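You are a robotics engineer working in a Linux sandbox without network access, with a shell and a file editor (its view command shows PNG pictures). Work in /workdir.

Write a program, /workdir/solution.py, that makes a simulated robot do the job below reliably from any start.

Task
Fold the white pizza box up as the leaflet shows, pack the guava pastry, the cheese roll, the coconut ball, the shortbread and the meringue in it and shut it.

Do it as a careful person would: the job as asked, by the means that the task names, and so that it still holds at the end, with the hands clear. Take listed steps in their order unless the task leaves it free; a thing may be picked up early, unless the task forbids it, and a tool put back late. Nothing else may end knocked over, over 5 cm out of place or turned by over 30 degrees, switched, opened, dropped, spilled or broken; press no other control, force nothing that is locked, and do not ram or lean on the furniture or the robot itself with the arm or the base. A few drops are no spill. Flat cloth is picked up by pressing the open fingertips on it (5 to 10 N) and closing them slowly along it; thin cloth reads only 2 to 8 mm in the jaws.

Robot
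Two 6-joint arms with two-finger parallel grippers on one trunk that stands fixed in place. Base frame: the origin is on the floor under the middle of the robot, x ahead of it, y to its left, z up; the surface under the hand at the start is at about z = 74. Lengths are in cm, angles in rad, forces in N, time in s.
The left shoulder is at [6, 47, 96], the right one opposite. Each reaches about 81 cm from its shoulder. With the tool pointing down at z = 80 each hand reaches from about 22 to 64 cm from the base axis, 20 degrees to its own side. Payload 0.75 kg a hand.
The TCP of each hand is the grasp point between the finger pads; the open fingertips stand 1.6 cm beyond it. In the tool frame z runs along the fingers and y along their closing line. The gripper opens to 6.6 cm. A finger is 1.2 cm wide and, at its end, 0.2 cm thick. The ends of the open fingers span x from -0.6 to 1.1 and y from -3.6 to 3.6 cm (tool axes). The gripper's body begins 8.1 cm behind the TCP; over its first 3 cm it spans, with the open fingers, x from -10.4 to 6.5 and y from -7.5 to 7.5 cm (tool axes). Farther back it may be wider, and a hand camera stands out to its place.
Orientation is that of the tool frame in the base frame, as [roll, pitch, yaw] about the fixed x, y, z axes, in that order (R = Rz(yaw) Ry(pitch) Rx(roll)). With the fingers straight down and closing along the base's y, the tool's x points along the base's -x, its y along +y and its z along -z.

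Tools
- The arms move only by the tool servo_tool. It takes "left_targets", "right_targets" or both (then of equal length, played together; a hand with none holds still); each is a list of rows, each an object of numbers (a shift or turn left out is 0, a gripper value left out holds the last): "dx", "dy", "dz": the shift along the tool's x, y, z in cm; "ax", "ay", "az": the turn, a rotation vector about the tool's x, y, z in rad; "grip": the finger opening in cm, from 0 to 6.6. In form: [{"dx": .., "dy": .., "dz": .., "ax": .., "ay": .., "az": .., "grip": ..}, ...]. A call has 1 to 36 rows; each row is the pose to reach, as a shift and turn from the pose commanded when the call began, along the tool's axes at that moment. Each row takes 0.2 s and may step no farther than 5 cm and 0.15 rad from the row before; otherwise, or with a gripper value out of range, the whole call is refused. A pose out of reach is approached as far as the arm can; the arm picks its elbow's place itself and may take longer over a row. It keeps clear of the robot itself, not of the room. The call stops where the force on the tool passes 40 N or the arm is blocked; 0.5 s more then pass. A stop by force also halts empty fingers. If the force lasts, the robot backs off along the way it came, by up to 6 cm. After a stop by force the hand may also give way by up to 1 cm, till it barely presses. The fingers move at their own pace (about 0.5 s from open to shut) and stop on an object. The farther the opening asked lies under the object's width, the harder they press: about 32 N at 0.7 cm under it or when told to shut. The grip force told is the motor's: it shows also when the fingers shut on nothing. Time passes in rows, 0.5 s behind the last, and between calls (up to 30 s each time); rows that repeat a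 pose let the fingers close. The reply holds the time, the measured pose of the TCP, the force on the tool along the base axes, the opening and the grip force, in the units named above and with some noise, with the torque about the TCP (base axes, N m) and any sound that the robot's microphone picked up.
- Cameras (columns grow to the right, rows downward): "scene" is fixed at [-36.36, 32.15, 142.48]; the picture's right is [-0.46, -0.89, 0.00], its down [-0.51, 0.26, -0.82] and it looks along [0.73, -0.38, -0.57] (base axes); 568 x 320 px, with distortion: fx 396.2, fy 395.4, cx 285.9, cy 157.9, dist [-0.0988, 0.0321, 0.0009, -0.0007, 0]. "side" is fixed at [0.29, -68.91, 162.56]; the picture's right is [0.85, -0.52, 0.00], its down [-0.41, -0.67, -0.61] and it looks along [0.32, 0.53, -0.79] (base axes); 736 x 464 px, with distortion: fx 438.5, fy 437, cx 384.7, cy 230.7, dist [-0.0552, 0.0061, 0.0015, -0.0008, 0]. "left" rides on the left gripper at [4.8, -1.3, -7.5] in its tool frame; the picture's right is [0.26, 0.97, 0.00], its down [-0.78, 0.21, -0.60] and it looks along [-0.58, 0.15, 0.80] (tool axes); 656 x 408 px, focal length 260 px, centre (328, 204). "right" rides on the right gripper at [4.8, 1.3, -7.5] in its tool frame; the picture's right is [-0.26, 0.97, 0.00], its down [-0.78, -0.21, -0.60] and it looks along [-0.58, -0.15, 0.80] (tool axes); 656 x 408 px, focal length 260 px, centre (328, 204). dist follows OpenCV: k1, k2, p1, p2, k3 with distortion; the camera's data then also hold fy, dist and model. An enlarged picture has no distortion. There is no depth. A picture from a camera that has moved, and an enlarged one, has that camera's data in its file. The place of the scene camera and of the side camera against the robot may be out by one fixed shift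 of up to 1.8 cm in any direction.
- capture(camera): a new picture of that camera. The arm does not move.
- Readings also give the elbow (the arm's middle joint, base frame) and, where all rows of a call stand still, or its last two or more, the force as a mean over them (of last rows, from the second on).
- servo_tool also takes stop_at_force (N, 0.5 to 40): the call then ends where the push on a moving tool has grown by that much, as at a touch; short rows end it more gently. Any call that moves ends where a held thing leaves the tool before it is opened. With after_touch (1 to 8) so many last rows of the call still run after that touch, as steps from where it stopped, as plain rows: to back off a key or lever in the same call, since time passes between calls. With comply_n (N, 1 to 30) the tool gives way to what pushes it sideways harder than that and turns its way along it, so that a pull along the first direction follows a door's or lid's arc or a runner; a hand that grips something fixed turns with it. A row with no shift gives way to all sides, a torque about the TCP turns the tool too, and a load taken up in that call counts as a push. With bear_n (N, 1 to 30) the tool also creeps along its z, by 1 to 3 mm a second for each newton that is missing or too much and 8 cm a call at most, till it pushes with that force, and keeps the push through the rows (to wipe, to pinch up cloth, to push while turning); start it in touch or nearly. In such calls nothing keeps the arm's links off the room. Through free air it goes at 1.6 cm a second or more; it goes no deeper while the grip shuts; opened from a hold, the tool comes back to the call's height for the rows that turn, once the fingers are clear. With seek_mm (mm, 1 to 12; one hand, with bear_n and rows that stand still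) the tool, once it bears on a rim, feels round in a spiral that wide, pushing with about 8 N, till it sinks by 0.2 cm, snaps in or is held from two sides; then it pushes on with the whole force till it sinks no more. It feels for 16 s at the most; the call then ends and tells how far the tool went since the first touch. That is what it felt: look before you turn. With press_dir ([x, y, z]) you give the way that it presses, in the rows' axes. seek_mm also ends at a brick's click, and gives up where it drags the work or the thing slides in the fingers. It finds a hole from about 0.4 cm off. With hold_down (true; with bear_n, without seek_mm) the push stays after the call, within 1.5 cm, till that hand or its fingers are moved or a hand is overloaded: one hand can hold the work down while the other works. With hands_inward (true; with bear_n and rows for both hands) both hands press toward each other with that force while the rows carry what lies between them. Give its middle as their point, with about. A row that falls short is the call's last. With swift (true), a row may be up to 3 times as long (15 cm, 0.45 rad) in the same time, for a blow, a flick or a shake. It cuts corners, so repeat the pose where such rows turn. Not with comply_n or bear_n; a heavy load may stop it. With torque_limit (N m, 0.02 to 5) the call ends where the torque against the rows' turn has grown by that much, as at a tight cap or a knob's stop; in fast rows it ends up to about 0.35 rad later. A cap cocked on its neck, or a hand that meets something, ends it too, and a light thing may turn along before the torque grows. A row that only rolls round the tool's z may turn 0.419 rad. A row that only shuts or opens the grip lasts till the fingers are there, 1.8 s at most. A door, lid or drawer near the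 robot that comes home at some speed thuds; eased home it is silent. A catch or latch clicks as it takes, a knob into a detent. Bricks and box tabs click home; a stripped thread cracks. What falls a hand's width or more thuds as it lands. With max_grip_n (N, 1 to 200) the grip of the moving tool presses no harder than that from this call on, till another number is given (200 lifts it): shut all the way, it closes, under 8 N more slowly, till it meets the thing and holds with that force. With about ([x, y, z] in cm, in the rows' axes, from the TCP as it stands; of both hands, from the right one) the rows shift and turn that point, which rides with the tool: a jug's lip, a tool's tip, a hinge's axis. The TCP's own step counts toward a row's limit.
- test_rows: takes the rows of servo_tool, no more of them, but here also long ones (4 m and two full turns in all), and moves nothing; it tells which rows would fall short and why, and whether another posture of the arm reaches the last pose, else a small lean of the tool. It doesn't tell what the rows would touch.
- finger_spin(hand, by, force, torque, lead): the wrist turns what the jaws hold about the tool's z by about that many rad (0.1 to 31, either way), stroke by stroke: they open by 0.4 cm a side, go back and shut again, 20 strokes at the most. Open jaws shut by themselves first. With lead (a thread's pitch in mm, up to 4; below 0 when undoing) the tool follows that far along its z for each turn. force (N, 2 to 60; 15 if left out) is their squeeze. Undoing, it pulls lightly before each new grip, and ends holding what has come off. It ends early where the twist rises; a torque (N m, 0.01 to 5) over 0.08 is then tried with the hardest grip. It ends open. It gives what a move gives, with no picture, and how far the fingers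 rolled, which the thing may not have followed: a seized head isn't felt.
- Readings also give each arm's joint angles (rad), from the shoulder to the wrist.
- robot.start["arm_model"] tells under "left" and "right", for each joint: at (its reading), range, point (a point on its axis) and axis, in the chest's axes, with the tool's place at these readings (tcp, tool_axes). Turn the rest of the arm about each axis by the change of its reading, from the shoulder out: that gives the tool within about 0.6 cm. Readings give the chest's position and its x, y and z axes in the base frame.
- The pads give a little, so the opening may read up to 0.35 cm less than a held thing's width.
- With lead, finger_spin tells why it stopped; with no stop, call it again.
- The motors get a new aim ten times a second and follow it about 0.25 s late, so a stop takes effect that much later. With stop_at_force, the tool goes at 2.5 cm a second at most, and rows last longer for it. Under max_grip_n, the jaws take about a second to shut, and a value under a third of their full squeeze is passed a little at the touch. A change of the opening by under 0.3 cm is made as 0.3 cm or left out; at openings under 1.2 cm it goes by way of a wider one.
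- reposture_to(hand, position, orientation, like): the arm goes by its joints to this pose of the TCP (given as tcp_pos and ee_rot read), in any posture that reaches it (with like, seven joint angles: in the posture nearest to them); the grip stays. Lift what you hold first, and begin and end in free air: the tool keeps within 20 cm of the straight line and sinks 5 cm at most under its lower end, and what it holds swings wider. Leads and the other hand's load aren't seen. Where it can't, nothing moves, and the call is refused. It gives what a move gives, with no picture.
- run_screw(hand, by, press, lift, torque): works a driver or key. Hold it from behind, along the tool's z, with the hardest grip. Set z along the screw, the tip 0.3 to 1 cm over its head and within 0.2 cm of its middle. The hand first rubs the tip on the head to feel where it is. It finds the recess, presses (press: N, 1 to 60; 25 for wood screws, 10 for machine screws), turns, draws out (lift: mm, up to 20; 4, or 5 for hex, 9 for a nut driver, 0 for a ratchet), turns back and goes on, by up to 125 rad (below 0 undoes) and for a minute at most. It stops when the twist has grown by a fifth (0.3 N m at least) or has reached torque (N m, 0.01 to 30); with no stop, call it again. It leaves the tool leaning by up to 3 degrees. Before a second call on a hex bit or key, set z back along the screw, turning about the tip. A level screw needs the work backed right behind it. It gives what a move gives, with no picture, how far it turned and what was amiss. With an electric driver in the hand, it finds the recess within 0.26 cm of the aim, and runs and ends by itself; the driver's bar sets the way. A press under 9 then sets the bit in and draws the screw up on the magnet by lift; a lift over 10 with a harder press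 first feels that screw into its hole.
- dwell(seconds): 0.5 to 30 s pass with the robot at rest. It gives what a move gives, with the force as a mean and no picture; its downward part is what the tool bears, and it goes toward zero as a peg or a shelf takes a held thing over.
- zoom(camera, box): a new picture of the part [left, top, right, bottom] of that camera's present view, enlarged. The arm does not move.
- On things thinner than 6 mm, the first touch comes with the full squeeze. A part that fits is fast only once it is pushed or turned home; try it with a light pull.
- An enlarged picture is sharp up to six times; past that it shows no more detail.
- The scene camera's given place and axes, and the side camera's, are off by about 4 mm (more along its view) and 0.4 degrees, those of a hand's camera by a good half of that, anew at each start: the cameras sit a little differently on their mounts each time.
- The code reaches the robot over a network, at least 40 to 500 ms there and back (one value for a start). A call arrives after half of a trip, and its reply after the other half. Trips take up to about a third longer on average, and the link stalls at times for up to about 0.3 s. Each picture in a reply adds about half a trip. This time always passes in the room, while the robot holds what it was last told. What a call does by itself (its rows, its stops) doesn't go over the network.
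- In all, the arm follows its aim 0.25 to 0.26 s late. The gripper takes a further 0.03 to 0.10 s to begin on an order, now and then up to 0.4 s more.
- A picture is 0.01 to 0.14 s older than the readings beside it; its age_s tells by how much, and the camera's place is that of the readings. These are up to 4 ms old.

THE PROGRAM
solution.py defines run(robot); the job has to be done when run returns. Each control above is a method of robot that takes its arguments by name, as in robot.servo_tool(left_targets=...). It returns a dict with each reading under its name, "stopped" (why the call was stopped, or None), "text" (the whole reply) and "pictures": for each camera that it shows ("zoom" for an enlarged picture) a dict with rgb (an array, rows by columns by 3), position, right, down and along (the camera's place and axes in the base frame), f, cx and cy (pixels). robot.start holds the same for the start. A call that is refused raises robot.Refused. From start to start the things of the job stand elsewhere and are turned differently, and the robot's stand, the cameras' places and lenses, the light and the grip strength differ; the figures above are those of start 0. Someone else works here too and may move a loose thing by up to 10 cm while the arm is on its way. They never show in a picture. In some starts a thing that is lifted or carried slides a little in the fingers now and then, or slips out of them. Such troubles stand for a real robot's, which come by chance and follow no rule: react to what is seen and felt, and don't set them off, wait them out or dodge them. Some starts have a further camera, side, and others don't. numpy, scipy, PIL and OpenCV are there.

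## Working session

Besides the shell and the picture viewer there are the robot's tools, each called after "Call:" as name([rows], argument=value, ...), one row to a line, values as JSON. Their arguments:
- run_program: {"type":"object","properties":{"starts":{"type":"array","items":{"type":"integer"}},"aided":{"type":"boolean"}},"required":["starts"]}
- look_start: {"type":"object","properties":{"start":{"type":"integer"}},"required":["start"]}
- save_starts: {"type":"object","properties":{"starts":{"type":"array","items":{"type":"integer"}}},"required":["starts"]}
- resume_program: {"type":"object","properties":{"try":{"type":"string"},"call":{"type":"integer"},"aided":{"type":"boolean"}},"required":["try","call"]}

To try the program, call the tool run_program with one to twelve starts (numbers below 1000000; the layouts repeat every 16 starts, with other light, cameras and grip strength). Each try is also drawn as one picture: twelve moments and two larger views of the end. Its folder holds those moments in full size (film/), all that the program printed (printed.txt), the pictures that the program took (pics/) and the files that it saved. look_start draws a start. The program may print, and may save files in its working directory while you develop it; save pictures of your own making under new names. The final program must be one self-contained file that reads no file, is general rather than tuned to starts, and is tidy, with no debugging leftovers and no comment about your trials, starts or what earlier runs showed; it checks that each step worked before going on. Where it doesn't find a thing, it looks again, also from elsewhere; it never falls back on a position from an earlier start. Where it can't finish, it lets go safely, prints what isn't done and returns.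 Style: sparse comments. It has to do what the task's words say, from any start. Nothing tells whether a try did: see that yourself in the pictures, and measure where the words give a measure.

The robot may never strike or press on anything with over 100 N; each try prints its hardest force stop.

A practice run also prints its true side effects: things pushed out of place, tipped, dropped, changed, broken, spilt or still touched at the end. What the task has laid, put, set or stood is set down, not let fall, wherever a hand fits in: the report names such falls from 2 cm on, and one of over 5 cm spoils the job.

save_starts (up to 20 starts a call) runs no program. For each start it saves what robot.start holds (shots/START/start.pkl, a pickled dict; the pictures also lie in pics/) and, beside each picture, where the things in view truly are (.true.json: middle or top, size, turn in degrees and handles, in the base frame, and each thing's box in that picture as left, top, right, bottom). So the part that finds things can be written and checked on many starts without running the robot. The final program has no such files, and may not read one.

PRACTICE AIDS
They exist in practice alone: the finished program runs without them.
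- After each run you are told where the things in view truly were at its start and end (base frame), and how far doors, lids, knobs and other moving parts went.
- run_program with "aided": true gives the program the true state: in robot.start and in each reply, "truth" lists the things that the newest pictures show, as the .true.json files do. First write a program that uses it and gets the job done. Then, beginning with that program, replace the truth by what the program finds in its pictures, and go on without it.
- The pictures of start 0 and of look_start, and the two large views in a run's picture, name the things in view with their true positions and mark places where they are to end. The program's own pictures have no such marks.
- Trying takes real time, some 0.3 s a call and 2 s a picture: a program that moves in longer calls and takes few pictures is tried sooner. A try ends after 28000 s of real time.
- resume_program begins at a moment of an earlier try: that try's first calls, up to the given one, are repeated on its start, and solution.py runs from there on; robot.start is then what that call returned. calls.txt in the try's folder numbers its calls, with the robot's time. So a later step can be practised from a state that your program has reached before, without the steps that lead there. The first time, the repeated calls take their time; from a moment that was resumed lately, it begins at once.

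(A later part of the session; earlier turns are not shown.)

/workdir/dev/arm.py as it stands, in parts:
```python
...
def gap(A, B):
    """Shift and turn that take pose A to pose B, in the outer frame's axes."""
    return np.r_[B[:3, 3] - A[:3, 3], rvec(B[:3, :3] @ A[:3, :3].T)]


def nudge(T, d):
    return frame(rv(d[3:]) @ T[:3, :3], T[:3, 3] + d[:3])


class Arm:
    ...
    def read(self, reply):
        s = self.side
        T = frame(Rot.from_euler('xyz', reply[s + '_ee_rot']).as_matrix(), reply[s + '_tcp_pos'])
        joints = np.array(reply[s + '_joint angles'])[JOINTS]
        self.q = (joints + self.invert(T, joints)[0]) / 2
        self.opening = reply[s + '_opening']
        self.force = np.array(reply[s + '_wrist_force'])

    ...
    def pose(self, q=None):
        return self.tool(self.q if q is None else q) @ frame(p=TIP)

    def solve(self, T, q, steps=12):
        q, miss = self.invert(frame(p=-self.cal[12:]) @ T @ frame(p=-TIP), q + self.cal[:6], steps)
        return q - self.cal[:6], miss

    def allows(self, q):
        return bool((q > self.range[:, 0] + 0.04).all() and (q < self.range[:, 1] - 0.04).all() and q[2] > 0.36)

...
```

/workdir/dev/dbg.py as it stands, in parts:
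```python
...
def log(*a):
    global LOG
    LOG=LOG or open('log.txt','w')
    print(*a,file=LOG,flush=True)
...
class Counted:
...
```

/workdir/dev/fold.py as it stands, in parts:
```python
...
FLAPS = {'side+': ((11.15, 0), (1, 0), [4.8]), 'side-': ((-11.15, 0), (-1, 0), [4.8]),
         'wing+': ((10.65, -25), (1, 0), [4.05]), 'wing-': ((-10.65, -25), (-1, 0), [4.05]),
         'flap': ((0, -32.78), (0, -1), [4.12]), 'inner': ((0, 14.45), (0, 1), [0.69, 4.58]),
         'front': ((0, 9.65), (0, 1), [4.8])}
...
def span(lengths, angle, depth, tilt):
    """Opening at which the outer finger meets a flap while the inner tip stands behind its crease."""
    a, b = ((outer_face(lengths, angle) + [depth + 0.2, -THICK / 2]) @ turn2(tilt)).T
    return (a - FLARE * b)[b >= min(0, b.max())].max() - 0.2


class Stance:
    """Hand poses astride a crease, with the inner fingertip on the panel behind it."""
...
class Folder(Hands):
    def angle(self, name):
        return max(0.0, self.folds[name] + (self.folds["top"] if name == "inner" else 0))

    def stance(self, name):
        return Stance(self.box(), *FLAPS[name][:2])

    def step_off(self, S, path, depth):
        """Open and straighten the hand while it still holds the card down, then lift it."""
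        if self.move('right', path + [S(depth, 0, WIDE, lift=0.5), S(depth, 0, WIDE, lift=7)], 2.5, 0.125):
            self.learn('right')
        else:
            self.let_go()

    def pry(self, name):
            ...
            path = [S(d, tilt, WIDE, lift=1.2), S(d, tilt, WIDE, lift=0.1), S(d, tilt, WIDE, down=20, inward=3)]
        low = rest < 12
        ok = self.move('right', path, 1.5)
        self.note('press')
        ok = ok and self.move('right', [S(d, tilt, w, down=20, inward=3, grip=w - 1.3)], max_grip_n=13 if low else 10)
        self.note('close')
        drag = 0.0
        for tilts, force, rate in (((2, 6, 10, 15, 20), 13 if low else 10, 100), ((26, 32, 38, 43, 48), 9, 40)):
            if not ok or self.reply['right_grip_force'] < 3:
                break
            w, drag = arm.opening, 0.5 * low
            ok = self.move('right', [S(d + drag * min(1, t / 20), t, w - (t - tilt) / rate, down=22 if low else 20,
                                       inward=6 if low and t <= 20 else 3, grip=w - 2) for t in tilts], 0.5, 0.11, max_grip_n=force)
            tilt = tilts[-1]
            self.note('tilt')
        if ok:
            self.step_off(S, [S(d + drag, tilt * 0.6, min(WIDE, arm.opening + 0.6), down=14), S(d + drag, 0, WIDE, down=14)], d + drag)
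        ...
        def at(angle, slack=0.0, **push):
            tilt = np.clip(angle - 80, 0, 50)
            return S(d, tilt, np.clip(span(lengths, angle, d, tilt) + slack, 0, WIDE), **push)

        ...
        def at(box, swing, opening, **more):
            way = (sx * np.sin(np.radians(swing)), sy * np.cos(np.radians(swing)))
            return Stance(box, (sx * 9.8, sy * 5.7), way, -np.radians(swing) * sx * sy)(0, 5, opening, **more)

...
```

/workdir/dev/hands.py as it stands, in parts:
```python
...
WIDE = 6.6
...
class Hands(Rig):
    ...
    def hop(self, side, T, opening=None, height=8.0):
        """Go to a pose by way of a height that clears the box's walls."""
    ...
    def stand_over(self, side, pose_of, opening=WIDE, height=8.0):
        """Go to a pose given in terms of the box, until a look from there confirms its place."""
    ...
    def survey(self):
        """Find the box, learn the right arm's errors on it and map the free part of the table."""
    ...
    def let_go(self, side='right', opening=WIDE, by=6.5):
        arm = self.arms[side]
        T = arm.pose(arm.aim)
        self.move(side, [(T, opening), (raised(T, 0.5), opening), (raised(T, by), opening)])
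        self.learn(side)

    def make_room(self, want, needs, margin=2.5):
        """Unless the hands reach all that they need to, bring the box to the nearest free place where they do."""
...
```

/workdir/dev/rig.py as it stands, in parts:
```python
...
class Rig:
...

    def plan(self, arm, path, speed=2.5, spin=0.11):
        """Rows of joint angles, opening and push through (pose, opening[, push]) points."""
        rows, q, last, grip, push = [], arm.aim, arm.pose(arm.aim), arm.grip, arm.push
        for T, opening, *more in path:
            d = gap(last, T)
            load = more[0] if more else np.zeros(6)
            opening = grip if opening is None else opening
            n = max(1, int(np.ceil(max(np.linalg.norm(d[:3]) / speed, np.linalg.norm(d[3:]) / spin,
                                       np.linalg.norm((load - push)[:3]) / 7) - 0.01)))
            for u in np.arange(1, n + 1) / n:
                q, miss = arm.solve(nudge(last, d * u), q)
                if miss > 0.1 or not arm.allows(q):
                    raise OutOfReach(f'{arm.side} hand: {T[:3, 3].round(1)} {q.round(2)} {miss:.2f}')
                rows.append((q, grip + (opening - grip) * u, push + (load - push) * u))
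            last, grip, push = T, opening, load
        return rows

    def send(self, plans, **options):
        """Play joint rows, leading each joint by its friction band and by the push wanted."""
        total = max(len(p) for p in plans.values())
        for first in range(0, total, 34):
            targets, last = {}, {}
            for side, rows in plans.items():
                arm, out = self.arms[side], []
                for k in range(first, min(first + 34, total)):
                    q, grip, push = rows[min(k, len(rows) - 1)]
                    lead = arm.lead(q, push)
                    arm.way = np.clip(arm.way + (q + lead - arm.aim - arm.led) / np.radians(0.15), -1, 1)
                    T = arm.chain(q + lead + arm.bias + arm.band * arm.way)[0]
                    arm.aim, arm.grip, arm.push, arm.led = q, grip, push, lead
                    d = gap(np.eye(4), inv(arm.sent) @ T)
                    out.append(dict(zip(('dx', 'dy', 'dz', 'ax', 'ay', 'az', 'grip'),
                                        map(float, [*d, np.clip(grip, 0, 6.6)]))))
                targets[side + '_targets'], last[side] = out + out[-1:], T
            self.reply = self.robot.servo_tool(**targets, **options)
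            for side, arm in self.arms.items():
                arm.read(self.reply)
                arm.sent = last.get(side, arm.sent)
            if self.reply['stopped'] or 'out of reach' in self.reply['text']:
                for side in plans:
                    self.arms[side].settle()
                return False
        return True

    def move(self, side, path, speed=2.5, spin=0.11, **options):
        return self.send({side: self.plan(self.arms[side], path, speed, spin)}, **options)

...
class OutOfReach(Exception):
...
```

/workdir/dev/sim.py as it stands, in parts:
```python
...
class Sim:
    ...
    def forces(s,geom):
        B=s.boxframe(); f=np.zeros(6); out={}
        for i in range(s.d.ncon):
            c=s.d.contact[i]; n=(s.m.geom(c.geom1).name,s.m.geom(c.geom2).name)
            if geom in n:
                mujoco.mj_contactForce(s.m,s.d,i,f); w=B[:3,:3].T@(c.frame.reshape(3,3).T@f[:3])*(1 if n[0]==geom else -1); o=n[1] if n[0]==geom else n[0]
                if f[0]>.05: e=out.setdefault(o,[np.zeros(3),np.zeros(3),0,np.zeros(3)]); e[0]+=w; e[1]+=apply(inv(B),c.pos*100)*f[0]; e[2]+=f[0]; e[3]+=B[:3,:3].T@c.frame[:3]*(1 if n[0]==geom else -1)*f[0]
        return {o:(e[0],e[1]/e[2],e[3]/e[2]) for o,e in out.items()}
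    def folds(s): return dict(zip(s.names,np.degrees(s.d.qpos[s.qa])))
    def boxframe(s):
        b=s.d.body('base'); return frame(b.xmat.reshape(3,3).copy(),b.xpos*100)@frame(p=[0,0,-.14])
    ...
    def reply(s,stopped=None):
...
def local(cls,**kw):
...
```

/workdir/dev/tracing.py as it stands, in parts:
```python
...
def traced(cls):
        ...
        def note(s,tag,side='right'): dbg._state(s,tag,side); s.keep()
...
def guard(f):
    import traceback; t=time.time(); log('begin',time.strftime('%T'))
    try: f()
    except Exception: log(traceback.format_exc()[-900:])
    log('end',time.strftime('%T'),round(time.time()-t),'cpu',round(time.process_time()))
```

```bash
cd /workdir; cat > exp/pry2.py <<'E'
from fold import *
class Pry2(Folder):
    def pry2(self,name,d=1.0,N=9,P=22,inward=2,t0=-1.8,stages=((6,12,18),(24,30,36),(42,48)),slack=0.6):
        S, arm, lengths = self.stance(name), self.arms['right'], FLAPS[name][2]
        rest=self.angle(name); L=sum(lengths)
        reach=span(lengths,rest,0,0)
        d=min(d,WIDE-slack-reach); w=reach+d
        ok=self.move('right',[S(d,t0,w+slack,lift=1.2),S(d,t0,w+slack,lift=0.1),S(d,t0,w+slack,down=P)],1.5)
        self.note(f'press d{d:.1f} N{N} P{P} i{inward}')
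        ok=ok and self.move('right',[S(d,t0,w,down=P,inward=inward,grip=w-1.5)],max_grip_n=N)
        self.note('close')
        tilt=t0
        for tilts in stages:
            if not ok or self.reply['right_grip_force']<3: break
            w=arm.opening; 
            shrink=lambda t:0.9*d*L/(L+d)*(1-np.cos(np.radians(t*(L+d)/L+rest)))
            ok=self.move('right',[S(d,t,w-shrink(t)+shrink(tilt),down=P,inward=inward,grip=w-3) for t in tilts],1.0,0.11,max_grip_n=N)
            tilt=tilts[-1]; self.note('tilt')
        if ok: self.step_off(S,[S(d,tilt*0.6,min(WIDE,arm.opening+0.6),down=14),S(d,0,WIDE,down=14)],d)
        else: self.let_go()
        return rest+1.2*tilt
E
cat > exp/t4.py <<'E'
import sys; sys.path[:0]=['/workdir/dev','/workdir/exp']
import dbg,sim,time
from tracing import *
from pry2 import *
def hook(s):
    f=s.folds(); o=''
    for n in('rightf1','rightf-1'):
        for k,(F,p,nn) in s.forces(n).items(): o+=f' |{n[5:]}>{k} F({F[1]:.1f} {F[2]:.1f}) at({p[1]:.2f} {p[2]:.2f}) n{np.degrees(np.arctan2(nn[2],-nn[1])):.0f}'
    if o: print(f'  {s.d.time:.1f} y{s.boxframe()[1,3]:.2f} {f["front"]:.0f} {f["top"]:.0f} {f["inner"]:.0f}',o)
if __name__=='__main__':
  for name in('side+','side-','inner','flap','wing-'):
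    for kw in(dict(N=7),dict(N=9),dict(N=12),dict(N=9,inward=0),dict(N=9,d=.4)):
        s,g=sim.local(Pry2,box=(41,-29,0))
        g.hop('right',g.stance(name)(1.8,0,WIDE,lift=7)[0],WIDE)
        b=s.boxframe()[:2,3].copy(); g.pry2(name,**kw)
        print(name,kw,{k:round(v) for k,v in s.folds().items() if abs(v)>2},(s.boxframe()[:2,3]-b).round(1))
E
time python exp/t4.py 2>&1 | cut -c1-200
```

```text
side+ {'N': 7} {'side+': 18} [-1.4 -0.3]
side+ {'N': 9} {'side+': 19} [-1.4 -0.3]
side+ {'N': 12} {'side+': 19} [-1.4 -0.2]
side+ {'N': 9, 'inward': 0} {'side+': 19} [-1.4 -0.3]
side+ {'N': 9, 'd': 0.4} {'side+': 19} [-0.8 -0.2]
side- {'N': 7} {'side-': 18} [ 0.6 -0.1]
side- {'N': 9} {'side-': 14} [ 0.6 -0. ]
side- {'N': 12} {'side-': 19} [ 0.4 -0.1]
side- {'N': 9, 'inward': 0} {'side-': 19} [ 0.4 -0.1]
side- {'N': 9, 'd': 0.4} {'side-': 19} [ 0.1 -0. ]
inner {'N': 7} {'top': 3, 'inner': 14} [-0.1 -0.8]
inner {'N': 9} {'inner': 19} [-0.2 -1.3]
inner {'N': 12} {'inner': 19} [-0.2 -1.3]
inner {'N': 9, 'inward': 0} {'inner': 19} [-0.2 -1.2]
inner {'N': 9, 'd': 0.4} {'inner': 19} [-0.2 -1. ]
flap {'N': 7} {'flap': 19} [0.  0.7]
flap {'N': 9} {'flap': 16} [0.  0.6]
flap {'N': 12} {} [0.  1.1]
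flap {'N': 9, 'inward': 0} {'flap': 5} [-0.   0.9]
flap {'N': 9, 'd': 0.4} {'flap': 19} [-0.   0.3]
wing- {'N': 7} {'wing-': 8} [0.3 0.1]
wing- {'N': 9} {'wing-': 6} [0.3 0.1]
wing- {'N': 12} {} [0.3 0.1]
wing- {'N': 9, 'inward': 0} {'wing-': 5} [0.2 0.1]
wing- {'N': 9, 'd': 0.4} {'wing-': 18} [ 0. -0.]
real	1m12.633s
user	1m11.841s
sys	0m0.181s
```

```bash
cd /workdir; cat > exp/t5.py <<'E'
import sys; sys.path[:0]=['/workdir/dev','/workdir/exp']
import dbg,sim,time
from tracing import *
from pry2 import *
name=sys.argv[1]; kw=eval(sys.argv[2]); ax=0 if FLAPS[name][1][0] else 1
def hook(s):
    f=s.folds(); o=''
    for n in('rightf1','rightf-1'):
        for k,(F,p,nn) in s.forces(n).items(): o+=f' |{n[5:]}>{k} F({F[ax]:.1f} {F[2]:.1f}) at({p[ax]:.2f} {p[2]:.2f})'
    if o: print(f'  {s.d.time:.1f} y{s.boxframe()[ax,3]:.2f} {f[name]:.0f}',o,g.arms['right'].way.round(1), np.degrees(s.cmd['right']-s.d.qpos[s.J['right'][0]]).round(1))
s,g=sim.local(traced(Pry2),box=(41,-29,0))
g.hop('right',g.stance(name)(1.8,0,WIDE,lift=7)[0],WIDE)
s.hook=hook; g.pry2(name,**kw)
E
python exp/t5.py side+ "dict(N=7,inward=0)" | cut -c1-220| awk 'NR%2==0 || /^[a-z]/'
```

```text
  5.0 y41.00 0  |f1>base F(0.0 -12.4) at(10.04 0.28) [-1.   1.   1.  -0.7 -1.  -1. ] [-0.2  1.4  0.9 -0.1 -0.3 -0.3]
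  5.2 y41.00 0  |f1>base F(0.4 -17.1) at(10.04 0.28) [-1.   1.   1.  -0.7 -1.  -1. ] [-0.2  2.1  1.2 -0.2 -0.4 -0.3]
  5.4 y41.00 0  |f1>base F(0.7 -22.2) at(10.04 0.28) [-1.   1.   1.  -0.7 -1.  -1. ] [-0.2  2.8  1.5 -0.4 -0.5 -0.3]
  5.6 y41.00 0  |f1>base F(0.7 -26.8) at(10.04 0.28) [-1.   1.   1.  -0.7 -1.  -1. ] [-0.2  3.2  1.7 -0.5 -0.6 -0.3]
  5.8 y41.00 0  |f1>base F(0.7 -27.5) at(10.04 0.28) [-1.   1.   1.  -0.7 -1.  -1. ] [-0.2  3.2  1.7 -0.5 -0.6 -0.3]
  6.0 y41.00 0  |f1>base F(0.6 -27.7) at(10.04 0.28) [-1.   1.   1.  -0.7 -1.  -1. ] [-0.2  3.2  1.7 -0.5 -0.6 -0.3]
press d1.0 N7 P22 i0 #2 t6 r (10.0 -0.0 0.3) (16.5 -0.0 0.1) e(-0.1 -0.0 -0.0) F(7 3 27) w6.44/1 box(41.0 -29.0 -0.0 0.0 0.0) 
  6.3 y40.99 0  |f1>base F(6.7 -22.0) at(10.04 0.28) |f-1>side+ F(-6.3 0.5) at(15.95 0.05) [-0.2 -1.   1.  -0.5 -1.  -0.3] [-0.   1.9  2.1 -0.4 -0.9  0.1]
  6.5 y40.99 1  |f1>base F(6.4 -21.4) at(10.04 0.28) |f-1>side+ F(-6.8 0.4) at(15.95 0.08) [-0.2 -1.   1.  -0.5 -1.  -0.3] [-0.   2.1  1.7 -0.4 -0.4  0.1]
  6.7 y40.99 1  |f1>base F(6.3 -21.0) at(10.04 0.28) |f-1>side+ F(-6.9 0.3) at(15.95 0.09) [-0.2 -1.   1.  -0.5 -1.  -0.3] [-0.   2.1  1.6 -0.4 -0.4  0.1]
  6.9 y40.99 1  |f1>base F(6.3 -20.9) at(10.05 0.28) |f-1>side+ F(-6.9 0.3) at(15.95 0.09) [-0.2 -1.   1.  -0.5 -1.  -0.3] [-0.   2.1  1.6 -0.4 -0.4  0.1]
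close     #3 t7 r (10.0 -0.0 0.3) (15.9 0.0 0.1) e(-0.1 0.0 -0.0) F(17 6 18) w5.91/7 box(41.0 -29.0 0.0 0.0 0.0) 
  7.0 y40.99 1  |f1>base F(8.2 -25.6) at(10.05 0.28) |f-1>side+ F(-4.9 0.5) at(15.95 0.14) [ 1. -1.  1. -1. -1.  1.] [ 0.3  1.1  3.5 -1.1 -2.5  0.9]
  7.2 y40.99 5  |f1>base F(9.2 -26.7) at(9.85 0.28) |f-1>side+ F(-5.1 0.9) at(15.94 0.47) [ 1. -1.  1. -1. -1.  1.] [ 0.5  0.8  4.2 -1.4 -3.4  1.6]
  7.4 y40.99 10  |f1>base F(11.5 -30.0) at(9.85 0.28) |f-1>side+ F(-4.8 1.3) at(15.89 0.90) [ 1. -1.  1. -1. -1.  1.] [ 0.7  0.5  5.1 -2.2 -4.5  2.6]
  7.6 y40.99 17  |f1>base F(13.4 -30.3) at(9.85 0.28) |f-1>side+ F(-6.1 1.5) at(15.76 1.48) [ 1. -1.  1. -1. -1.  1.] [ 0.7  0.6  5.3 -3.4 -4.8  4.1]
  7.8 y41.00 24  |f1>base F(10.5 -21.7) at(9.86 0.28) |f-1>side+ F(-9.3 -1.0) at(15.58 1.99) [ 1. -1.  1. -1. -1.  1.] [ 0.3  1.6  3.  -1.2 -1.6  2. ]
  8.0 y41.00 25  |f1>base F(10.2 -19.8) at(9.86 0.28) |f-1>side+ F(-10.2 -1.7) at(15.53 2.10) [ 1. -1.  1. -1. -1.  1.] [ 0.2  2.1  1.9 -0.  -0.1  0.7]
  8.2 y41.00 25  |f1>base F(9.9 -19.3) at(9.87 0.28) |f-1>side+ F(-10.3 -1.9) at(15.53 2.10) [ 1. -1.  1. -1. -1.  1.] [0.2 2.1 1.8 0.1 0.  0.5]
tilt      #4 t8 r (10.1 0.0 0.3) (15.5 0.0 2.1) e(-0.1 0.0 -0.0) F(13 5 18) w5.75/7 box(41.0 -29.0 0.0 0.0 0.0) side+=25
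  8.5 y41.00 29  |f1>base F(14.1 -24.8) at(9.87 0.28) |f-1>side+ F(-8.4 -1.7) at(15.39 2.40) [ 1. -1.  1. -1. -1.  1.] [ 0.6  1.1  4.7 -5.5 -3.7  6.6]
  8.7 y40.99 36  |f1>base F(13.0 -21.1) at(9.97 0.28) |f-1>side+ F(-9.3 -3.6) at(15.09 2.89) [ 1. -1.  1. -1. -1.  1.] [  0.6   1.3   4.7 -10.5  -3.1  11.7]
  8.9 y40.84 40  |f-1>side+ F(-9.7 -7.7) at(14.86 3.19) [ 1. -1.  1. -1. -1.  1.] [  0.7   1.4   4.7 -16.1  -1.1  17.5]
  9.1 y40.53 40  |f1>base F(4.2 -7.0) at(10.75 0.28) |f-1>side+ F(-8.8 -3.4) at(14.84 3.20) [ 1. -1.  1. -1. -1.  1.] [ 0.4  1.6  2.5 -0.9 -0.2  2.3]
  9.3 y40.17 37  |f1>side+ F(7.1 -9.3) at(11.27 0.40) |f-1>side+ F(-12.4 -6.1) at(14.96 3.05) [ 1. -1.  1. -1. -1.  1.] [ 0.4  1.7  2.1  0.6 -0.2  0.7]
  9.5 y40.16 37  |f1>side+ F(6.9 -9.0) at(11.27 0.40) |f-1>side+ F(-12.3 -6.3) at(14.96 3.05) [ 1. -1.  1. -1. -1.  1.] [ 0.4  1.7  2.   0.7 -0.2  0.6]
tilt      #5 t10 r (10.4 -0.1 0.4) (14.1 -0.1 3.1) e(-0.1 -0.1 -0.3) F(16 7 12) w4.55/7 box(40.2 -29.2 0.1 0.0 0.0) side+=37
  9.6 y40.16 38  |f1>side+ F(5.7 -3.0) at(11.27 0.41) |f-1>side+ F(-9.4 -3.5) at(14.92 3.11) [ 1.  1.  1. -1.  1.  1.] [  0.9   2.3   3.9 -10.4   1.4  12.2]
  9.8 y40.11 44  |f1>side+ F(6.2 -8.4) at(11.24 0.42) |f-1>side+ F(-12.8 -7.9) at(14.62 3.45) [ 1.  1.  1. -1.  1.  1.] [ 1.   3.2  4.4 -9.7  2.9 11.7]
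  10.0 y40.11 49  |f1>side+ F(5.9 -7.9) at(11.22 0.43) |f-1>side+ F(-12.7 -9.8) at(14.30 3.76) [ 1.  1.  1. -1.  1.  1.] [ 0.6  3.1  3.  -2.   0.4  3.7]
  10.2 y40.11 50  |f1>side+ F(5.5 -7.6) at(11.21 0.43) |f-1>side+ F(-12.6 -10.2) at(14.24 3.81) [ 1.  1.  1. -1.  1.  1.] [ 0.5  2.9  2.4  0.8 -0.7  0.9]
  10.4 y40.11 50  |f1>base F(-0.5 -1.9) at(11.08 0.28) |f1>side+ F(5.9 -5.5) at(11.21 0.43) |f-1>side+ F(-12.5 -10.3) at(14.23 3.82) [ 1.  1.  1. -1.  1.  1.] [ 0.5  2.9  2.3  1.  -0.8  0.6]
tilt      #6 t10 r (10.3 -0.1 0.4) (13.3 -0.1 3.8) e(0.3 -0.1 0.1) F(12 4 24) w4.54/7 box(40.1 -29.2 0.0 0.0 0.0) side+=50
  10.7 y40.08 47  |f1>side+ F(4.2 -2.3) at(11.23 0.43) |f-1>side+ F(-9.8 -6.3) at(14.43 3.64) [-1. -1. -1.  1.  1. -1.] [-0.9  1.1 -0.6 10.1 -4.7 -9.7]
  10.9 y39.96 40  |f1>side+ F(5.6 -5.5) at(11.27 0.43) |f-1>side+ F(-11.5 -7.3) at(14.81 3.25) [-1. -1. -1.  1.  1. -1.] [ -1.2   1.3  -1.4  17.3  -2.5 -17.2]
  11.1 y39.91 19  |f1>base F(-5.1 -10.8) at(11.07 0.28) [-1. -1. -1.  1.  1. -1.] [ -1.3   2.6  -2.1  19.    1.3 -18.9]
  11.3 y39.86 19  |f1>base F(-3.2 -12.3) at(11.05 0.28) [-1. -1. -1.  1.  1. -1.] [ -1.1   3.1  -2.3  11.6   3.2 -11.4]
  11.5 y39.82 19  |f1>base F(-2.9 -12.3) at(11.04 0.28) [-1. -1. -1.  1.  1. -1.] [-0.9  3.5 -2.7  6.8  4.1 -6.6]
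  11.7 y39.77 19  |f1>base F(-2.6 -11.9) at(11.02 0.28) [-1. -1. -1.  1.  1. -1.] [-0.8  3.9 -3.1  4.1  4.5 -4.1]
  11.9 y39.71 19  |f1>base F(-2.1 -11.4) at(11.00 0.28) [-1. -1. -1.  1.  1. -1.] [-0.7  4.2 -3.6  2.7  4.6 -2.7]
  12.1 y39.64 19  |f1>side+ F(-1.1 -11.0) at(11.18 0.30) [-1. -1. -1.  1.  1. -1.] [-0.6  4.6 -4.2  1.8  4.6 -1.8]
```

```bash
cd /workdir; python - <<'E'
p='/workdir/dev/rig.py'; s=open(p).read()
a=s.index("    def plan(self"); b=s.index("    def send(self")
s=s[:a]+'''    def plan(self, arm, path, speed=2.5, spin=0.11):
        """Rows of joint angles, opening and push through (pose, opening[, push]) points."""
        rows, q, last, grip, push = [], arm.aim, arm.pose(arm.aim), arm.grip, arm.push
        for T, opening, *more in path:
            d = gap(last, T)
            load = more[0] if more else np.zeros(6)
            opening = grip if opening is None else opening
            n = max(1, int(np.ceil(max(np.linalg.norm(d[:3]) / speed, np.linalg.norm(d[3:]) / spin,
                                       np.linalg.norm((load - push)[:3]) / 7) - 0.01)))
            u0 = 0.0
            for end in np.arange(1, n + 1) / n:
                while u0 < end:
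                    u = end
                    ahead, miss = arm.solve(nudge(last, d * u), q)
                    parts = np.ceil(abs(ahead - q).max() / (1.6 * spin))
                    if parts > 1:
                        u = u0 + (end - u0) / parts
                        ahead, miss = arm.solve(nudge(last, d * u), q)
                    if miss > 0.1 or not arm.allows(ahead) or len(rows) > 400:
                        raise OutOfReach(f'{arm.side} hand: {T[:3, 3].round(1)}')
                    q, u0 = ahead, u
                    rows.append((q, grip + (opening - grip) * u, push + (load - push) * u))
            last, grip, push = T, opening, load
        return rows

'''+s[b:]
open(p,'w').write(s)
E
sed -i 's/slack=0.6):/slack=0.6,spin=0.05):/; s/for t in tilts\],1.0,0.11,/for t in tilts],1.0,spin,/' exp/pry2.py
python exp/t5.py side+ "dict(N=7,inward=0,stages=(range(6,49,6),))" | cut -c1-220| awk 'NR%3==0 || /^[a-z]/'
```

```text
  5.1 y41.00 0  |f1>base F(0.3 -14.5) at(10.04 0.28) [-1.   1.   1.  -0.7 -1.  -1. ] [-0.2  1.8  1.1 -0.1 -0.4 -0.3]
  5.4 y41.00 0  |f1>base F(0.7 -22.2) at(10.04 0.28) [-1.   1.   1.  -0.7 -1.  -1. ] [-0.2  2.8  1.5 -0.4 -0.5 -0.3]
  5.7 y41.00 0  |f1>base F(0.7 -26.6) at(10.04 0.28) [-1.   1.   1.  -0.7 -1.  -1. ] [-0.2  3.2  1.7 -0.5 -0.6 -0.3]
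  6.0 y41.00 0  |f1>base F(0.6 -27.7) at(10.04 0.28) [-1.   1.   1.  -0.7 -1.  -1. ] [-0.2  3.2  1.7 -0.5 -0.6 -0.3]
press d1.0 N7 P22 i0 #2 t6 r (10.0 -0.0 0.3) (16.5 -0.0 0.1) e(-0.1 -0.0 -0.0) F(7 3 27) w6.44/1 box(41.0 -29.0 -0.0 0.0 0.0) 
  6.2 y41.00 0  |f1>base F(8.1 -30.4) at(10.04 0.28) [-0.2 -1.   1.  -0.5 -1.  -0.3] [-0.1  2.5  2.  -0.5 -0.9 -0.1]
  6.5 y40.99 1  |f1>base F(6.4 -21.4) at(10.04 0.28) |f-1>side+ F(-6.8 0.4) at(15.95 0.08) [-0.2 -1.   1.  -0.5 -1.  -0.3] [-0.   2.1  1.7 -0.4 -0.4  0.1]
  6.8 y40.99 1  |f1>base F(6.4 -21.2) at(10.04 0.28) |f-1>side+ F(-6.9 0.2) at(15.95 0.09) [-0.2 -1.   1.  -0.5 -1.  -0.3] [-0.   2.1  1.6 -0.4 -0.4  0.1]
close     #3 t7 r (10.0 -0.0 0.3) (15.9 0.0 0.1) e(-0.1 0.0 -0.0) F(17 6 18) w5.91/7 box(41.0 -29.0 0.0 0.0 0.0) 
  7.0 y40.99 1  |f1>base F(7.6 -24.1) at(10.05 0.28) |f-1>side+ F(-5.6 0.5) at(15.95 0.12) [ 1.  -0.9  1.  -1.   1.   1. ] [ 0.3  1.4  2.9 -0.9 -1.8  0.7]
  7.3 y40.99 5  |f1>base F(8.5 -25.2) at(9.85 0.28) |f-1>side+ F(-6.0 0.8) at(15.94 0.47) [ 1.  -0.9  1.  -1.   1.   1. ] [ 0.4  1.2  3.5 -1.  -2.5  1.1]
  7.6 y40.99 10  |f1>base F(9.1 -24.8) at(9.85 0.28) |f-1>side+ F(-7.0 0.9) at(15.90 0.87) [ 1.  -0.9  1.  -1.   1.   1. ] [ 0.4  1.4  3.1 -0.9 -2.1  1.2]
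  7.9 y40.99 14  |f1>base F(9.8 -24.7) at(9.86 0.28) |f-1>side+ F(-7.9 0.9) at(15.83 1.20) [ 1.  -0.9  1.  -1.   1.   1. ] [ 0.4  1.5  3.  -0.9 -1.8  1.3]
  8.2 y40.99 18  |f1>base F(10.3 -24.2) at(9.86 0.28) |f-1>side+ F(-8.5 0.6) at(15.75 1.50) [ 1.  -0.9  1.  -1.   1.   1. ] [ 0.4  1.6  2.9 -1.  -1.7  1.6]
  8.5 y40.99 22  |f1>base F(10.8 -23.1) at(9.86 0.28) |f-1>side+ F(-9.0 -0.3) at(15.65 1.80) [ 1.  -0.9  1.  -1.   1.   1. ] [ 0.4  1.6  2.9 -1.2 -1.6  1.8]
  8.8 y40.99 25  |f1>base F(11.3 -22.2) at(9.87 0.28) |f-1>side+ F(-9.3 -1.3) at(15.54 2.09) [ 1.  -0.9  1.  -1.   1.   1. ] [ 0.4  1.7  2.9 -1.5 -1.4  2.2]
  9.1 y40.99 29  |f1>base F(11.4 -20.6) at(9.87 0.28) |f-1>side+ F(-9.6 -2.4) at(15.40 2.38) [ 1.  -0.9  1.  -1.   1.   1. ] [ 0.4  1.7  2.9 -1.8 -1.3  2.7]
  9.4 y40.99 31  |f1>base F(10.9 -18.5) at(9.87 0.28) |f-1>side+ F(-10.1 -3.4) at(15.30 2.56) [ 1.  -0.9  1.  -1.   1.   1. ] [ 0.3  1.9  2.3 -1.  -0.6  1.9]
  9.7 y40.99 33  |f1>base F(10.9 -17.9) at(9.88 0.28) |f-1>side+ F(-10.3 -3.9) at(15.22 2.69) [ 1.  -0.9  1.  -1.   1.   1. ] [ 0.3  1.9  2.3 -1.1 -0.5  2. ]
  10.0 y40.99 35  |f1>base F(10.7 -17.3) at(9.89 0.28) |f-1>side+ F(-10.3 -4.2) at(15.13 2.82) [ 1.  -0.9  1.  -1.   1.   1. ] [ 0.3  1.9  2.3 -1.4 -0.4  2.3]
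  10.3 y41.00 37  |f1>base F(10.0 -16.2) at(9.92 0.28) |f-1>side+ F(-10.4 -4.6) at(15.05 2.93) [ 1.  -0.9  1.  -1.   1.   1. ] [ 0.3  1.9  2.3 -1.5 -0.4  2.5]
  10.6 y40.99 38  |f1>base F(9.0 -14.5) at(10.01 0.28) |f-1>side+ F(-10.7 -5.2) at(14.99 3.03) [ 1.  -0.9  1.  -1.   1.   1. ] [ 0.3  1.9  2.4 -1.8 -0.3  2.8]
  10.9 y40.98 39  |f1>base F(7.5 -12.2) at(10.10 0.28) |f-1>side+ F(-11.1 -5.7) at(14.93 3.10) [ 1.  -0.9  1.  -1.   1.   1. ] [ 0.3  1.8  2.3 -1.2 -0.1  2.3]
  11.2 y40.98 40  |f1>base F(6.7 -10.8) at(10.15 0.28) |f-1>side+ F(-11.4 -6.1) at(14.88 3.16) [ 1.  -0.9  1.  -1.   1.   1. ] [ 0.4  1.8  2.4 -1.2 -0.   2.4]
  11.5 y40.98 41  |f1>base F(5.9 -9.6) at(10.19 0.28) |f-1>side+ F(-11.6 -6.5) at(14.84 3.21) [ 1.  -0.9  1.  -1.   1.   1. ] [ 0.4  1.8  2.4 -1.2 -0.   2.5]
  11.8 y40.98 42  |f1>base F(5.2 -8.5) at(10.23 0.28) |f-1>side+ F(-11.7 -6.9) at(14.79 3.27) [ 1.  -0.9  1.  -1.   1.   1. ] [ 0.4  1.7  2.5 -1.2 -0.   2.6]
  12.1 y40.97 43  |f1>base F(4.9 -8.0) at(10.26 0.28) |f-1>side+ F(-11.7 -7.1) at(14.74 3.33) [ 1.  -0.9  1.  -1.   1.   1. ] [ 0.4  1.7  2.5 -1.2 -0.1  2.7]
  12.4 y40.16 36  |f1>side+ F(8.6 -10.8) at(11.27 0.40) |f-1>side+ F(-12.1 -5.7) at(15.00 3.00) [ 1.  -0.9  1.  -1.   1.   1. ] [ 0.5  1.7  2.2 -1.4 -0.   2.7]
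  12.7 y40.16 37  |f1>side+ F(8.2 -10.2) at(11.26 0.40) |f-1>side+ F(-12.1 -5.9) at(14.95 3.07) [ 1.  -0.9  1.  -1.   1.   1. ] [ 0.5  1.7  2.2 -1.4  0.1  2.7]
  13.0 y40.16 38  |f1>side+ F(6.2 -7.0) at(11.26 0.40) |f-1>side+ F(-11.9 -6.2) at(14.90 3.14) [ 1.  -0.9  1.  -1.   1.   1. ] [ 0.4  1.6  2.2 -1.2  0.2  2.5]
  13.3 y40.16 39  |f1>base F(-0.2 -0.3) at(11.10 0.28) |f1>side+ F(6.7 -7.2) at(11.26 0.40) |f-1>side+ F(-12.1 -6.5) at(14.85 3.20) [ 1.  -0.9  1.  -1.   1.   1. ] [ 0.4  1.6  2.3 -1.1  0.1  2.4]
  13.6 y40.14 40  |f1>base F(-0.3 -0.6) at(11.10 0.28) |f1>side+ F(6.3 -6.0) at(11.25 0.41) |f-1>side+ F(-11.9 -6.7) at(14.79 3.26) [ 1.  -0.9  1.  -1.   1.   1. ] [ 0.4  1.7  2.2 -1.   0.1  2.2]
  13.9 y40.12 41  |f1>base F(0.1 -0.3) at(11.10 0.28) |f1>side+ F(5.8 -6.1) at(11.25 0.41) |f-1>side+ F(-11.9 -6.8) at(14.76 3.31) [ 1.  -0.9  1.  -1.   1.   1. ] [ 0.4  1.7  2.   0.6 -0.2  0.6]
  14.2 y40.12 41  |f1>side+ F(5.9 -6.4) at(11.25 0.41) |f-1>side+ F(-11.8 -7.0) at(14.76 3.31) [ 1.  -0.9  1.  -1.   1.   1. ] [ 0.4  1.7  2.   0.7 -0.2  0.5]
  14.5 y40.10 41  |f1>side+ F(5.9 -5.4) at(11.25 0.41) |f-1>side+ F(-11.5 -6.5) at(14.73 3.34) [ 1.  1.  1. -1.  1.  1.] [ 0.5  1.8  2.3 -1.4  0.2  2.7]
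  14.8 y40.04 43  |f1>side+ F(6.0 -5.4) at(11.25 0.42) |f-1>side+ F(-11.5 -6.8) at(14.65 3.42) [ 1.  1.  1. -1.  1.  1.] [ 0.5  2.2  2.2 -1.3  0.2  2.6]
  15.1 y40.04 44  |f1>side+ F(9.6 -10.1) at(11.24 0.42) |f-1>side+ F(-12.1 -7.4) at(14.56 3.51) [ 1.  1.  1. -1.  1.  1.] [ 0.5  2.7  2.2 -1.1  0.1  2.3]
  15.4 y40.04 46  |f1>side+ F(9.8 -10.2) at(11.23 0.42) |f-1>side+ F(-12.2 -7.9) at(14.47 3.60) [ 1.  1.  1. -1.  1.  1.] [ 0.5  2.8  2.2 -0.8  0.1  2. ]
  15.7 y40.03 47  |f1>base F(-0.6 -1.0) at(11.09 0.28) |f1>side+ F(9.9 -8.4) at(11.23 0.43) |f-1>side+ F(-12.1 -8.3) at(14.38 3.69) [ 1.  1.  1. -1.  1.  1.] [ 0.5  2.8  2.2 -0.5  0.   1.8]
  16.0 y40.03 48  |f1>base F(-0.7 -1.4) at(11.09 0.28) |f1>side+ F(9.4 -7.3) at(11.22 0.43) |f-1>side+ F(-12.0 -8.8) at(14.29 3.77) [ 1.  1.  1. -1.  1.  1.] [ 0.4  2.7  2.   0.4 -0.4  0.9]
  16.3 y40.03 49  |f1>base F(0.4 -1.2) at(11.09 0.28) |f1>side+ F(8.2 -7.6) at(11.22 0.43) |f-1>side+ F(-11.8 -9.1) at(14.28 3.78) [ 1.  1.  1. -1.  1.  1.] [ 0.4  2.7  1.9  0.8 -0.7  0.5]
tilt      #5 t16 r (10.3 -0.2 0.4) (13.3 -0.2 3.8) e(-0.2 -0.2 -0.4) F(8 3 23) w4.54/7 box(40.0 -29.2 -0.1 0.0 0.0) side+=49
  16.8 y40.03 45  |f1>side+ F(7.0 -6.8) at(11.24 0.42) |f-1>side+ F(-11.2 -8.1) at(14.47 3.60) [-1. -1. -1.  1.  1. -1.] [-0.4  1.3 -0.   6.1 -2.6 -5.5]
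  17.1 y40.03 41  |f1>side+ F(7.4 -6.8) at(11.26 0.42) |f-1>side+ F(-10.9 -6.8) at(14.72 3.35) [-1. -1. -1.  1.  1. -1.] [-0.3  1.3  0.1  5.8 -1.5 -5.2]
  17.4 y40.03 38  |f1>side+ F(7.4 -6.2) at(11.27 0.41) |f-1>side+ F(-10.4 -5.9) at(14.88 3.16) [-1. -1. -1.  1.  1. -1.] [-0.2  1.2  0.2  4.8 -0.7 -4.1]
  17.7 y40.00 36  |f1>side+ F(5.0 -3.7) at(11.29 0.42) |f-1>side+ F(-9.0 -4.7) at(14.97 3.04) [-1. -1. -1.  1.  1. -1.] [-0.1  1.3  0.2  4.  -0.3 -3.3]
  18.0 y39.94 18  |f1>base F(-3.1 -9.6) at(11.08 0.28) [-1. -1. -1.  1.  1. -1.] [-0.3  1.9 -0.4  6.8  0.6 -6.4]
  18.3 y39.93 18  |f1>base F(-1.1 -13.4) at(11.07 0.28) [-1. -1. -1.  1.  1. -1.] [-0.3  2.3 -0.4  6.   1.  -5.7]
  18.6 y39.91 18  |f1>base F(-1.7 -13.3) at(11.06 0.28) [-1. -1. -1.  1.  1. -1.] [-0.3  2.6 -0.9  5.4  1.9 -5.1]
  18.9 y39.88 18  |f1>base F(-3.7 -11.7) at(11.05 0.28) [-1. -1. -1.  1.  1. -1.] [-0.7  3.4 -2.5  6.1  4.1 -6. ]
  19.2 y39.74 18  |f1>base F(-2.7 -11.7) at(11.02 0.28) [-1. -1. -1.  1.  1. -1.] [-0.6  4.1 -3.4  3.1  4.6 -3.1]
  19.5 y39.67 18  |f1>side+ F(-1.5 -10.4) at(11.19 0.30) [-1. -1. -1.  1.  1. -1.] [-0.6  4.6 -4.2  1.9  4.7 -1.8]
```

```bash
cd /workdir; sed -i 's/stages=((6,12,18),(24,30,36),(42,48))/stages=((6,12,18,24,30,36,42,48),)/; s/spin=0.05/spin=0.08/' exp/pry2.py; python - <<'E'
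p='/workdir/exp/t4.py'; s=open(p).read()
s=s.replace("for kw in(dict(N=7),dict(N=9),dict(N=12),dict(N=9,inward=0),dict(N=9,d=.4)):","for kw in(dict(N=4,inward=4,d=1.5),dict(N=3,inward=4,d=1.5),dict(N=5,inward=5,d=1.5),dict(N=4,inward=2,d=1.5)):")
open(p,'w').write(s)
E
python exp/t4.py
```

```text
side+ {'N': 4, 'inward': 4, 'd': 1.5} {'side+': 27} [-0.5 -0.1]
side+ {'N': 3, 'inward': 4, 'd': 1.5} {'side+': 27} [-0.2 -0.1]
side+ {'N': 5, 'inward': 5, 'd': 1.5} {'side+': 27} [-0.9 -0.2]
side+ {'N': 4, 'inward': 2, 'd': 1.5} {'side+': 27} [-0.6 -0.1]
side- {'N': 4, 'inward': 4, 'd': 1.5} {'side-': 25} [0. 0.]
side- {'N': 3, 'inward': 4, 'd': 1.5} {'side-': 25} [0. 0.]
side- {'N': 5, 'inward': 5, 'd': 1.5} {'side-': 25} [0. 0.]
side- {'N': 4, 'inward': 2, 'd': 1.5} {'side-': 25} [0. 0.]
inner {'N': 4, 'inward': 4, 'd': 1.5} {'top': 16} [-0.  -0.1]
inner {'N': 3, 'inward': 4, 'd': 1.5} {'top': 16} [-0.  -0.1]
inner {'N': 5, 'inward': 5, 'd': 1.5} {'top': 16} [-0.  -0.1]
inner {'N': 4, 'inward': 2, 'd': 1.5} {'top': 16} [-0.  -0.1]
flap {'N': 4, 'inward': 4, 'd': 1.5} {'flap': 29} [0. 0.]
flap {'N': 3, 'inward': 4, 'd': 1.5} {'flap': 21} [-0.1 -0. ]
flap {'N': 5, 'inward': 5, 'd': 1.5} {'flap': 30} [0. 0.]
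flap {'N': 4, 'inward': 2, 'd': 1.5} {'flap': 28} [-0.  0.]
wing- {'N': 4, 'inward': 4, 'd': 1.5} {'wing-': 28} [0. 0.]
wing- {'N': 3, 'inward': 4, 'd': 1.5} {'wing-': 28} [0. 0.]
wing- {'N': 5, 'inward': 5, 'd': 1.5} {'wing-': 28} [0. 0.]
wing- {'N': 4, 'inward': 2, 'd': 1.5} {'wing-': 28} [ 0. -0.]
```

```bash
cd /workdir; cat exp/roll.py; echo ------; cat exp/roll2.py
```

```text
import sys; sys.path[:0]=['/workdir/dev']
import dbg,sim,time
from dbg import *
from fold import *
def rollpose(B,al,fold,t,ell,down,X=0,gapw=0,lift=0,inward=0):
    F=panel_frames({'front':al,'top':fold/2,'inner':fold/2})
    tip=apply(F['inner'],[X,15.14+ell,-.14])+lift*UP
    R=rv([-np.radians(t),0,0]); a=R@[0,1,0]; b=R@UP
    pts=np.vstack([apply(F['front'],[[X,y,-.14] for y in np.linspace(9.65,14.45,20)]),apply(F['top'],[[X,14.45,-.14],[X,15.14,-.14]]),apply(F['inner'],[[X,15.14,-.14]])])-tip
    bb=pts@b; aa=(pts@a-FLARE*np.maximum(bb,0))[bb>min(-.7,bb.max()-.01)]
    w=min(6.6,aa.max()+gapw); force=B[:3,:3]@(-down*UP-[0,inward,0])
    return B@frame(R@DOWN,tip+a*w/2),w,np.r_[force,np.cross(B[:3,:3]@(-a*w/2),force)]
def trial(show=False,ell=3.8,down=12,t0=42,side=77,ear=68,err=(0,0,0),aexp=1,t1=200,inward=0,**kw):
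    s,g=sim.local(Rig,rest={'side+':side,'side-':side,'fear+':ear,'fear-':ear,'bear+':ear,'bear-':ear,'front':45,'top':44,'inner':44},**kw)
    s.step(500); g.look(); f=g.folds; B=g.box()@frame(p=err); al0=f['front']; fo0=f['top']+f['inner']
    q=g.arms['right'].posture(rollpose(B,al0,fo0,t0,ell,0,lift=2,gapw=1)[0]); s.put('right',q); g.arms['right'].read(s.reply()); g.arms['right'].settle()
    T0=s.d.time
    g.move('right',[rollpose(B,al0,fo0,t0,ell,0,gapw=1)],1)
    for u in np.linspace(0,1,9)[1:] if show else [1]:
        path=[]
        for v in (np.linspace(u-.125,u,4)[1:] if show else np.linspace(0,1,25)[1:]):
            tot=al0+fo0+v*(270-al0-fo0); al=al0+(90-al0)*np.clip((v-.1)/.55,0,1)**aexp; t=np.interp(tot,[t1,262],[t0,0])
            path.append(rollpose(B,al,tot-al,t,ell,down*min(1,v*4)*np.interp(v,[.7,1],[1,.3]),gapw=max(0,1-v*6)-.3*(v>.95),inward=inward*(.1<v<.7)))
        g.move('right',path,2,.14)
        if show: state(g,f'{u:.2f}'); print('     ',[c for c in s.contacts(1) if 'table' not in c[:2]])
    if show: s.film(np.linspace(T0,s.d.time,12),centre=(0,10,5),scale=15,size=300,cols=4)
    f=s.folds(); return [round(f[n]) for n in('front','top','inner','side+','side-','fear+','fear-')],g.reply['stopped'],s.touch
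if __name__=='__main__': print(trial(True))
------
import sys; sys.path[:0]=['/workdir/dev']
import dbg,sim,time
from dbg import *
from fold import *
def rollpose(B,al,fold,t,over,down,X=0,gapw=0,back=0,inward=0,squeeze=0):
    F=panel_frames({'front':al,'top':fold/2,'inner':fold/2})
    R=rv([-np.radians(t),0,0]); a=R@[0,1,0]; b=R@UP
    E=apply(F['inner'],[X,19.72,-.14]); C=apply(F['top'],[[X,14.45,-.14],[X,15.14,-.14]])
    bt=max(min(E@b,(C@b).min())-over, (1.0-E[2])/b[2]+E@b-.0) if t<20 else min(E@b,(C@b).min())-over
    ai=E@a+FLARE*(E@b-bt); ao=(C@a-FLARE*(C@b-bt)).max()
    w=min(6.6,ao-ai+gapw); force=B[:3,:3]@(-down*UP-[0,inward,0])
    return B@frame(R@DOWN,np.array([X,0,0])+a*(ai+ao)/2+b*(bt+back)),max(0,w-squeeze),np.r_[force,0,0,0]
def trial(show=False,over=1.3,down=4,t0=55,side=77,ear=68,err=(0,0,0),t1=200,inward=2,squeeze=0.,a0=150,a1=225,**kw):
    s,g=sim.local(Rig,rest={'side+':side,'side-':side,'fear+':ear,'fear-':ear,'bear+':ear,'bear-':ear,'front':45,'top':44,'inner':44},**kw)
    s.step(500); g.look(); f=g.folds; B=g.box()@frame(p=err); al0=f['front']; fo0=f['top']+f['inner']
    q=g.arms['right'].posture(rollpose(B,al0,fo0,t0,over,0,back=4,gapw=1.2)[0]); s.put('right',q); g.arms['right'].read(s.reply()); g.arms['right'].settle()
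    T0=s.d.time
    g.move('right',[rollpose(B,al0,fo0,t0,over,0,gapw=1.2)],1)
    for u in np.linspace(0,1,9)[1:] if show else [1]:
        path=[]
        for v in (np.linspace(u-.125,u,4)[1:] if show else np.linspace(0,1,25)[1:]):
            tot=al0+fo0+v*(270-al0-fo0); al=np.interp(tot,[a0,a1],[al0,90]); t=np.interp(tot,[t1,262],[t0,0])
            path.append(rollpose(B,al,tot-al,t,over,down*min(1,v*4),gapw=max(0,1.2-v*4),squeeze=squeeze*(v>.3)+.3*(v>.95),inward=inward*(.1<v<.7)))
        g.move('right',path,2,.14)
        if show: state(g,f'{u:.2f}'); print('     ',[c for c in s.contacts(1) if 'table' not in c[:2]])
    if show: s.film(np.linspace(T0,s.d.time,12),centre=(0,10,5),scale=15,size=300,cols=4)
    f=s.folds(); return [round(f[n]) for n in('front','top','inner','side+','side-','fear+','fear-')],g.reply['stopped'],s.touch
if __name__=='__main__': print(trial(True))
```

```bash
cd /workdir; cat > solution.py <<'E'
import sys; sys.path[:0]=['/workdir/dev','/workdir/exp']
from tracing import *
from pry2 import *
def run(robot):
    g=traced(Pry2)(Counted(robot))
    def go():
        g.survey()
        Ns=[3,4,5,6,4,7]; k=int(g.x[BOX][0]*7)%6
        for i,n in enumerate(('side+','wing+','inner','flap','side-','wing-')):
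            point,way,_=FLAPS[n]
            def needs(box):
                S=Stance(box,point,way); return [('right',S(1.2,-2,WIDE)[0]),('right',S(1.2,-2,WIDE,lift=7)[0]),('right',S(1.2,48,6)[0])]
            log('---',n)
            if not g.make_room(BENCH,needs): log('no room'); continue
            g.stand_over('right',lambda:g.stance(n)(1.2,0,WIDE,lift=7)[0])
            peak=g.pry2(n,d=1.5,N=Ns[(i+k)%6],inward=4,stages=((6,12,18,24),(30,36,42,48)))
            g.note('up'); g.see('right',n,[25,12,0])
    guard(go)
E
```

```text
(no output)
```

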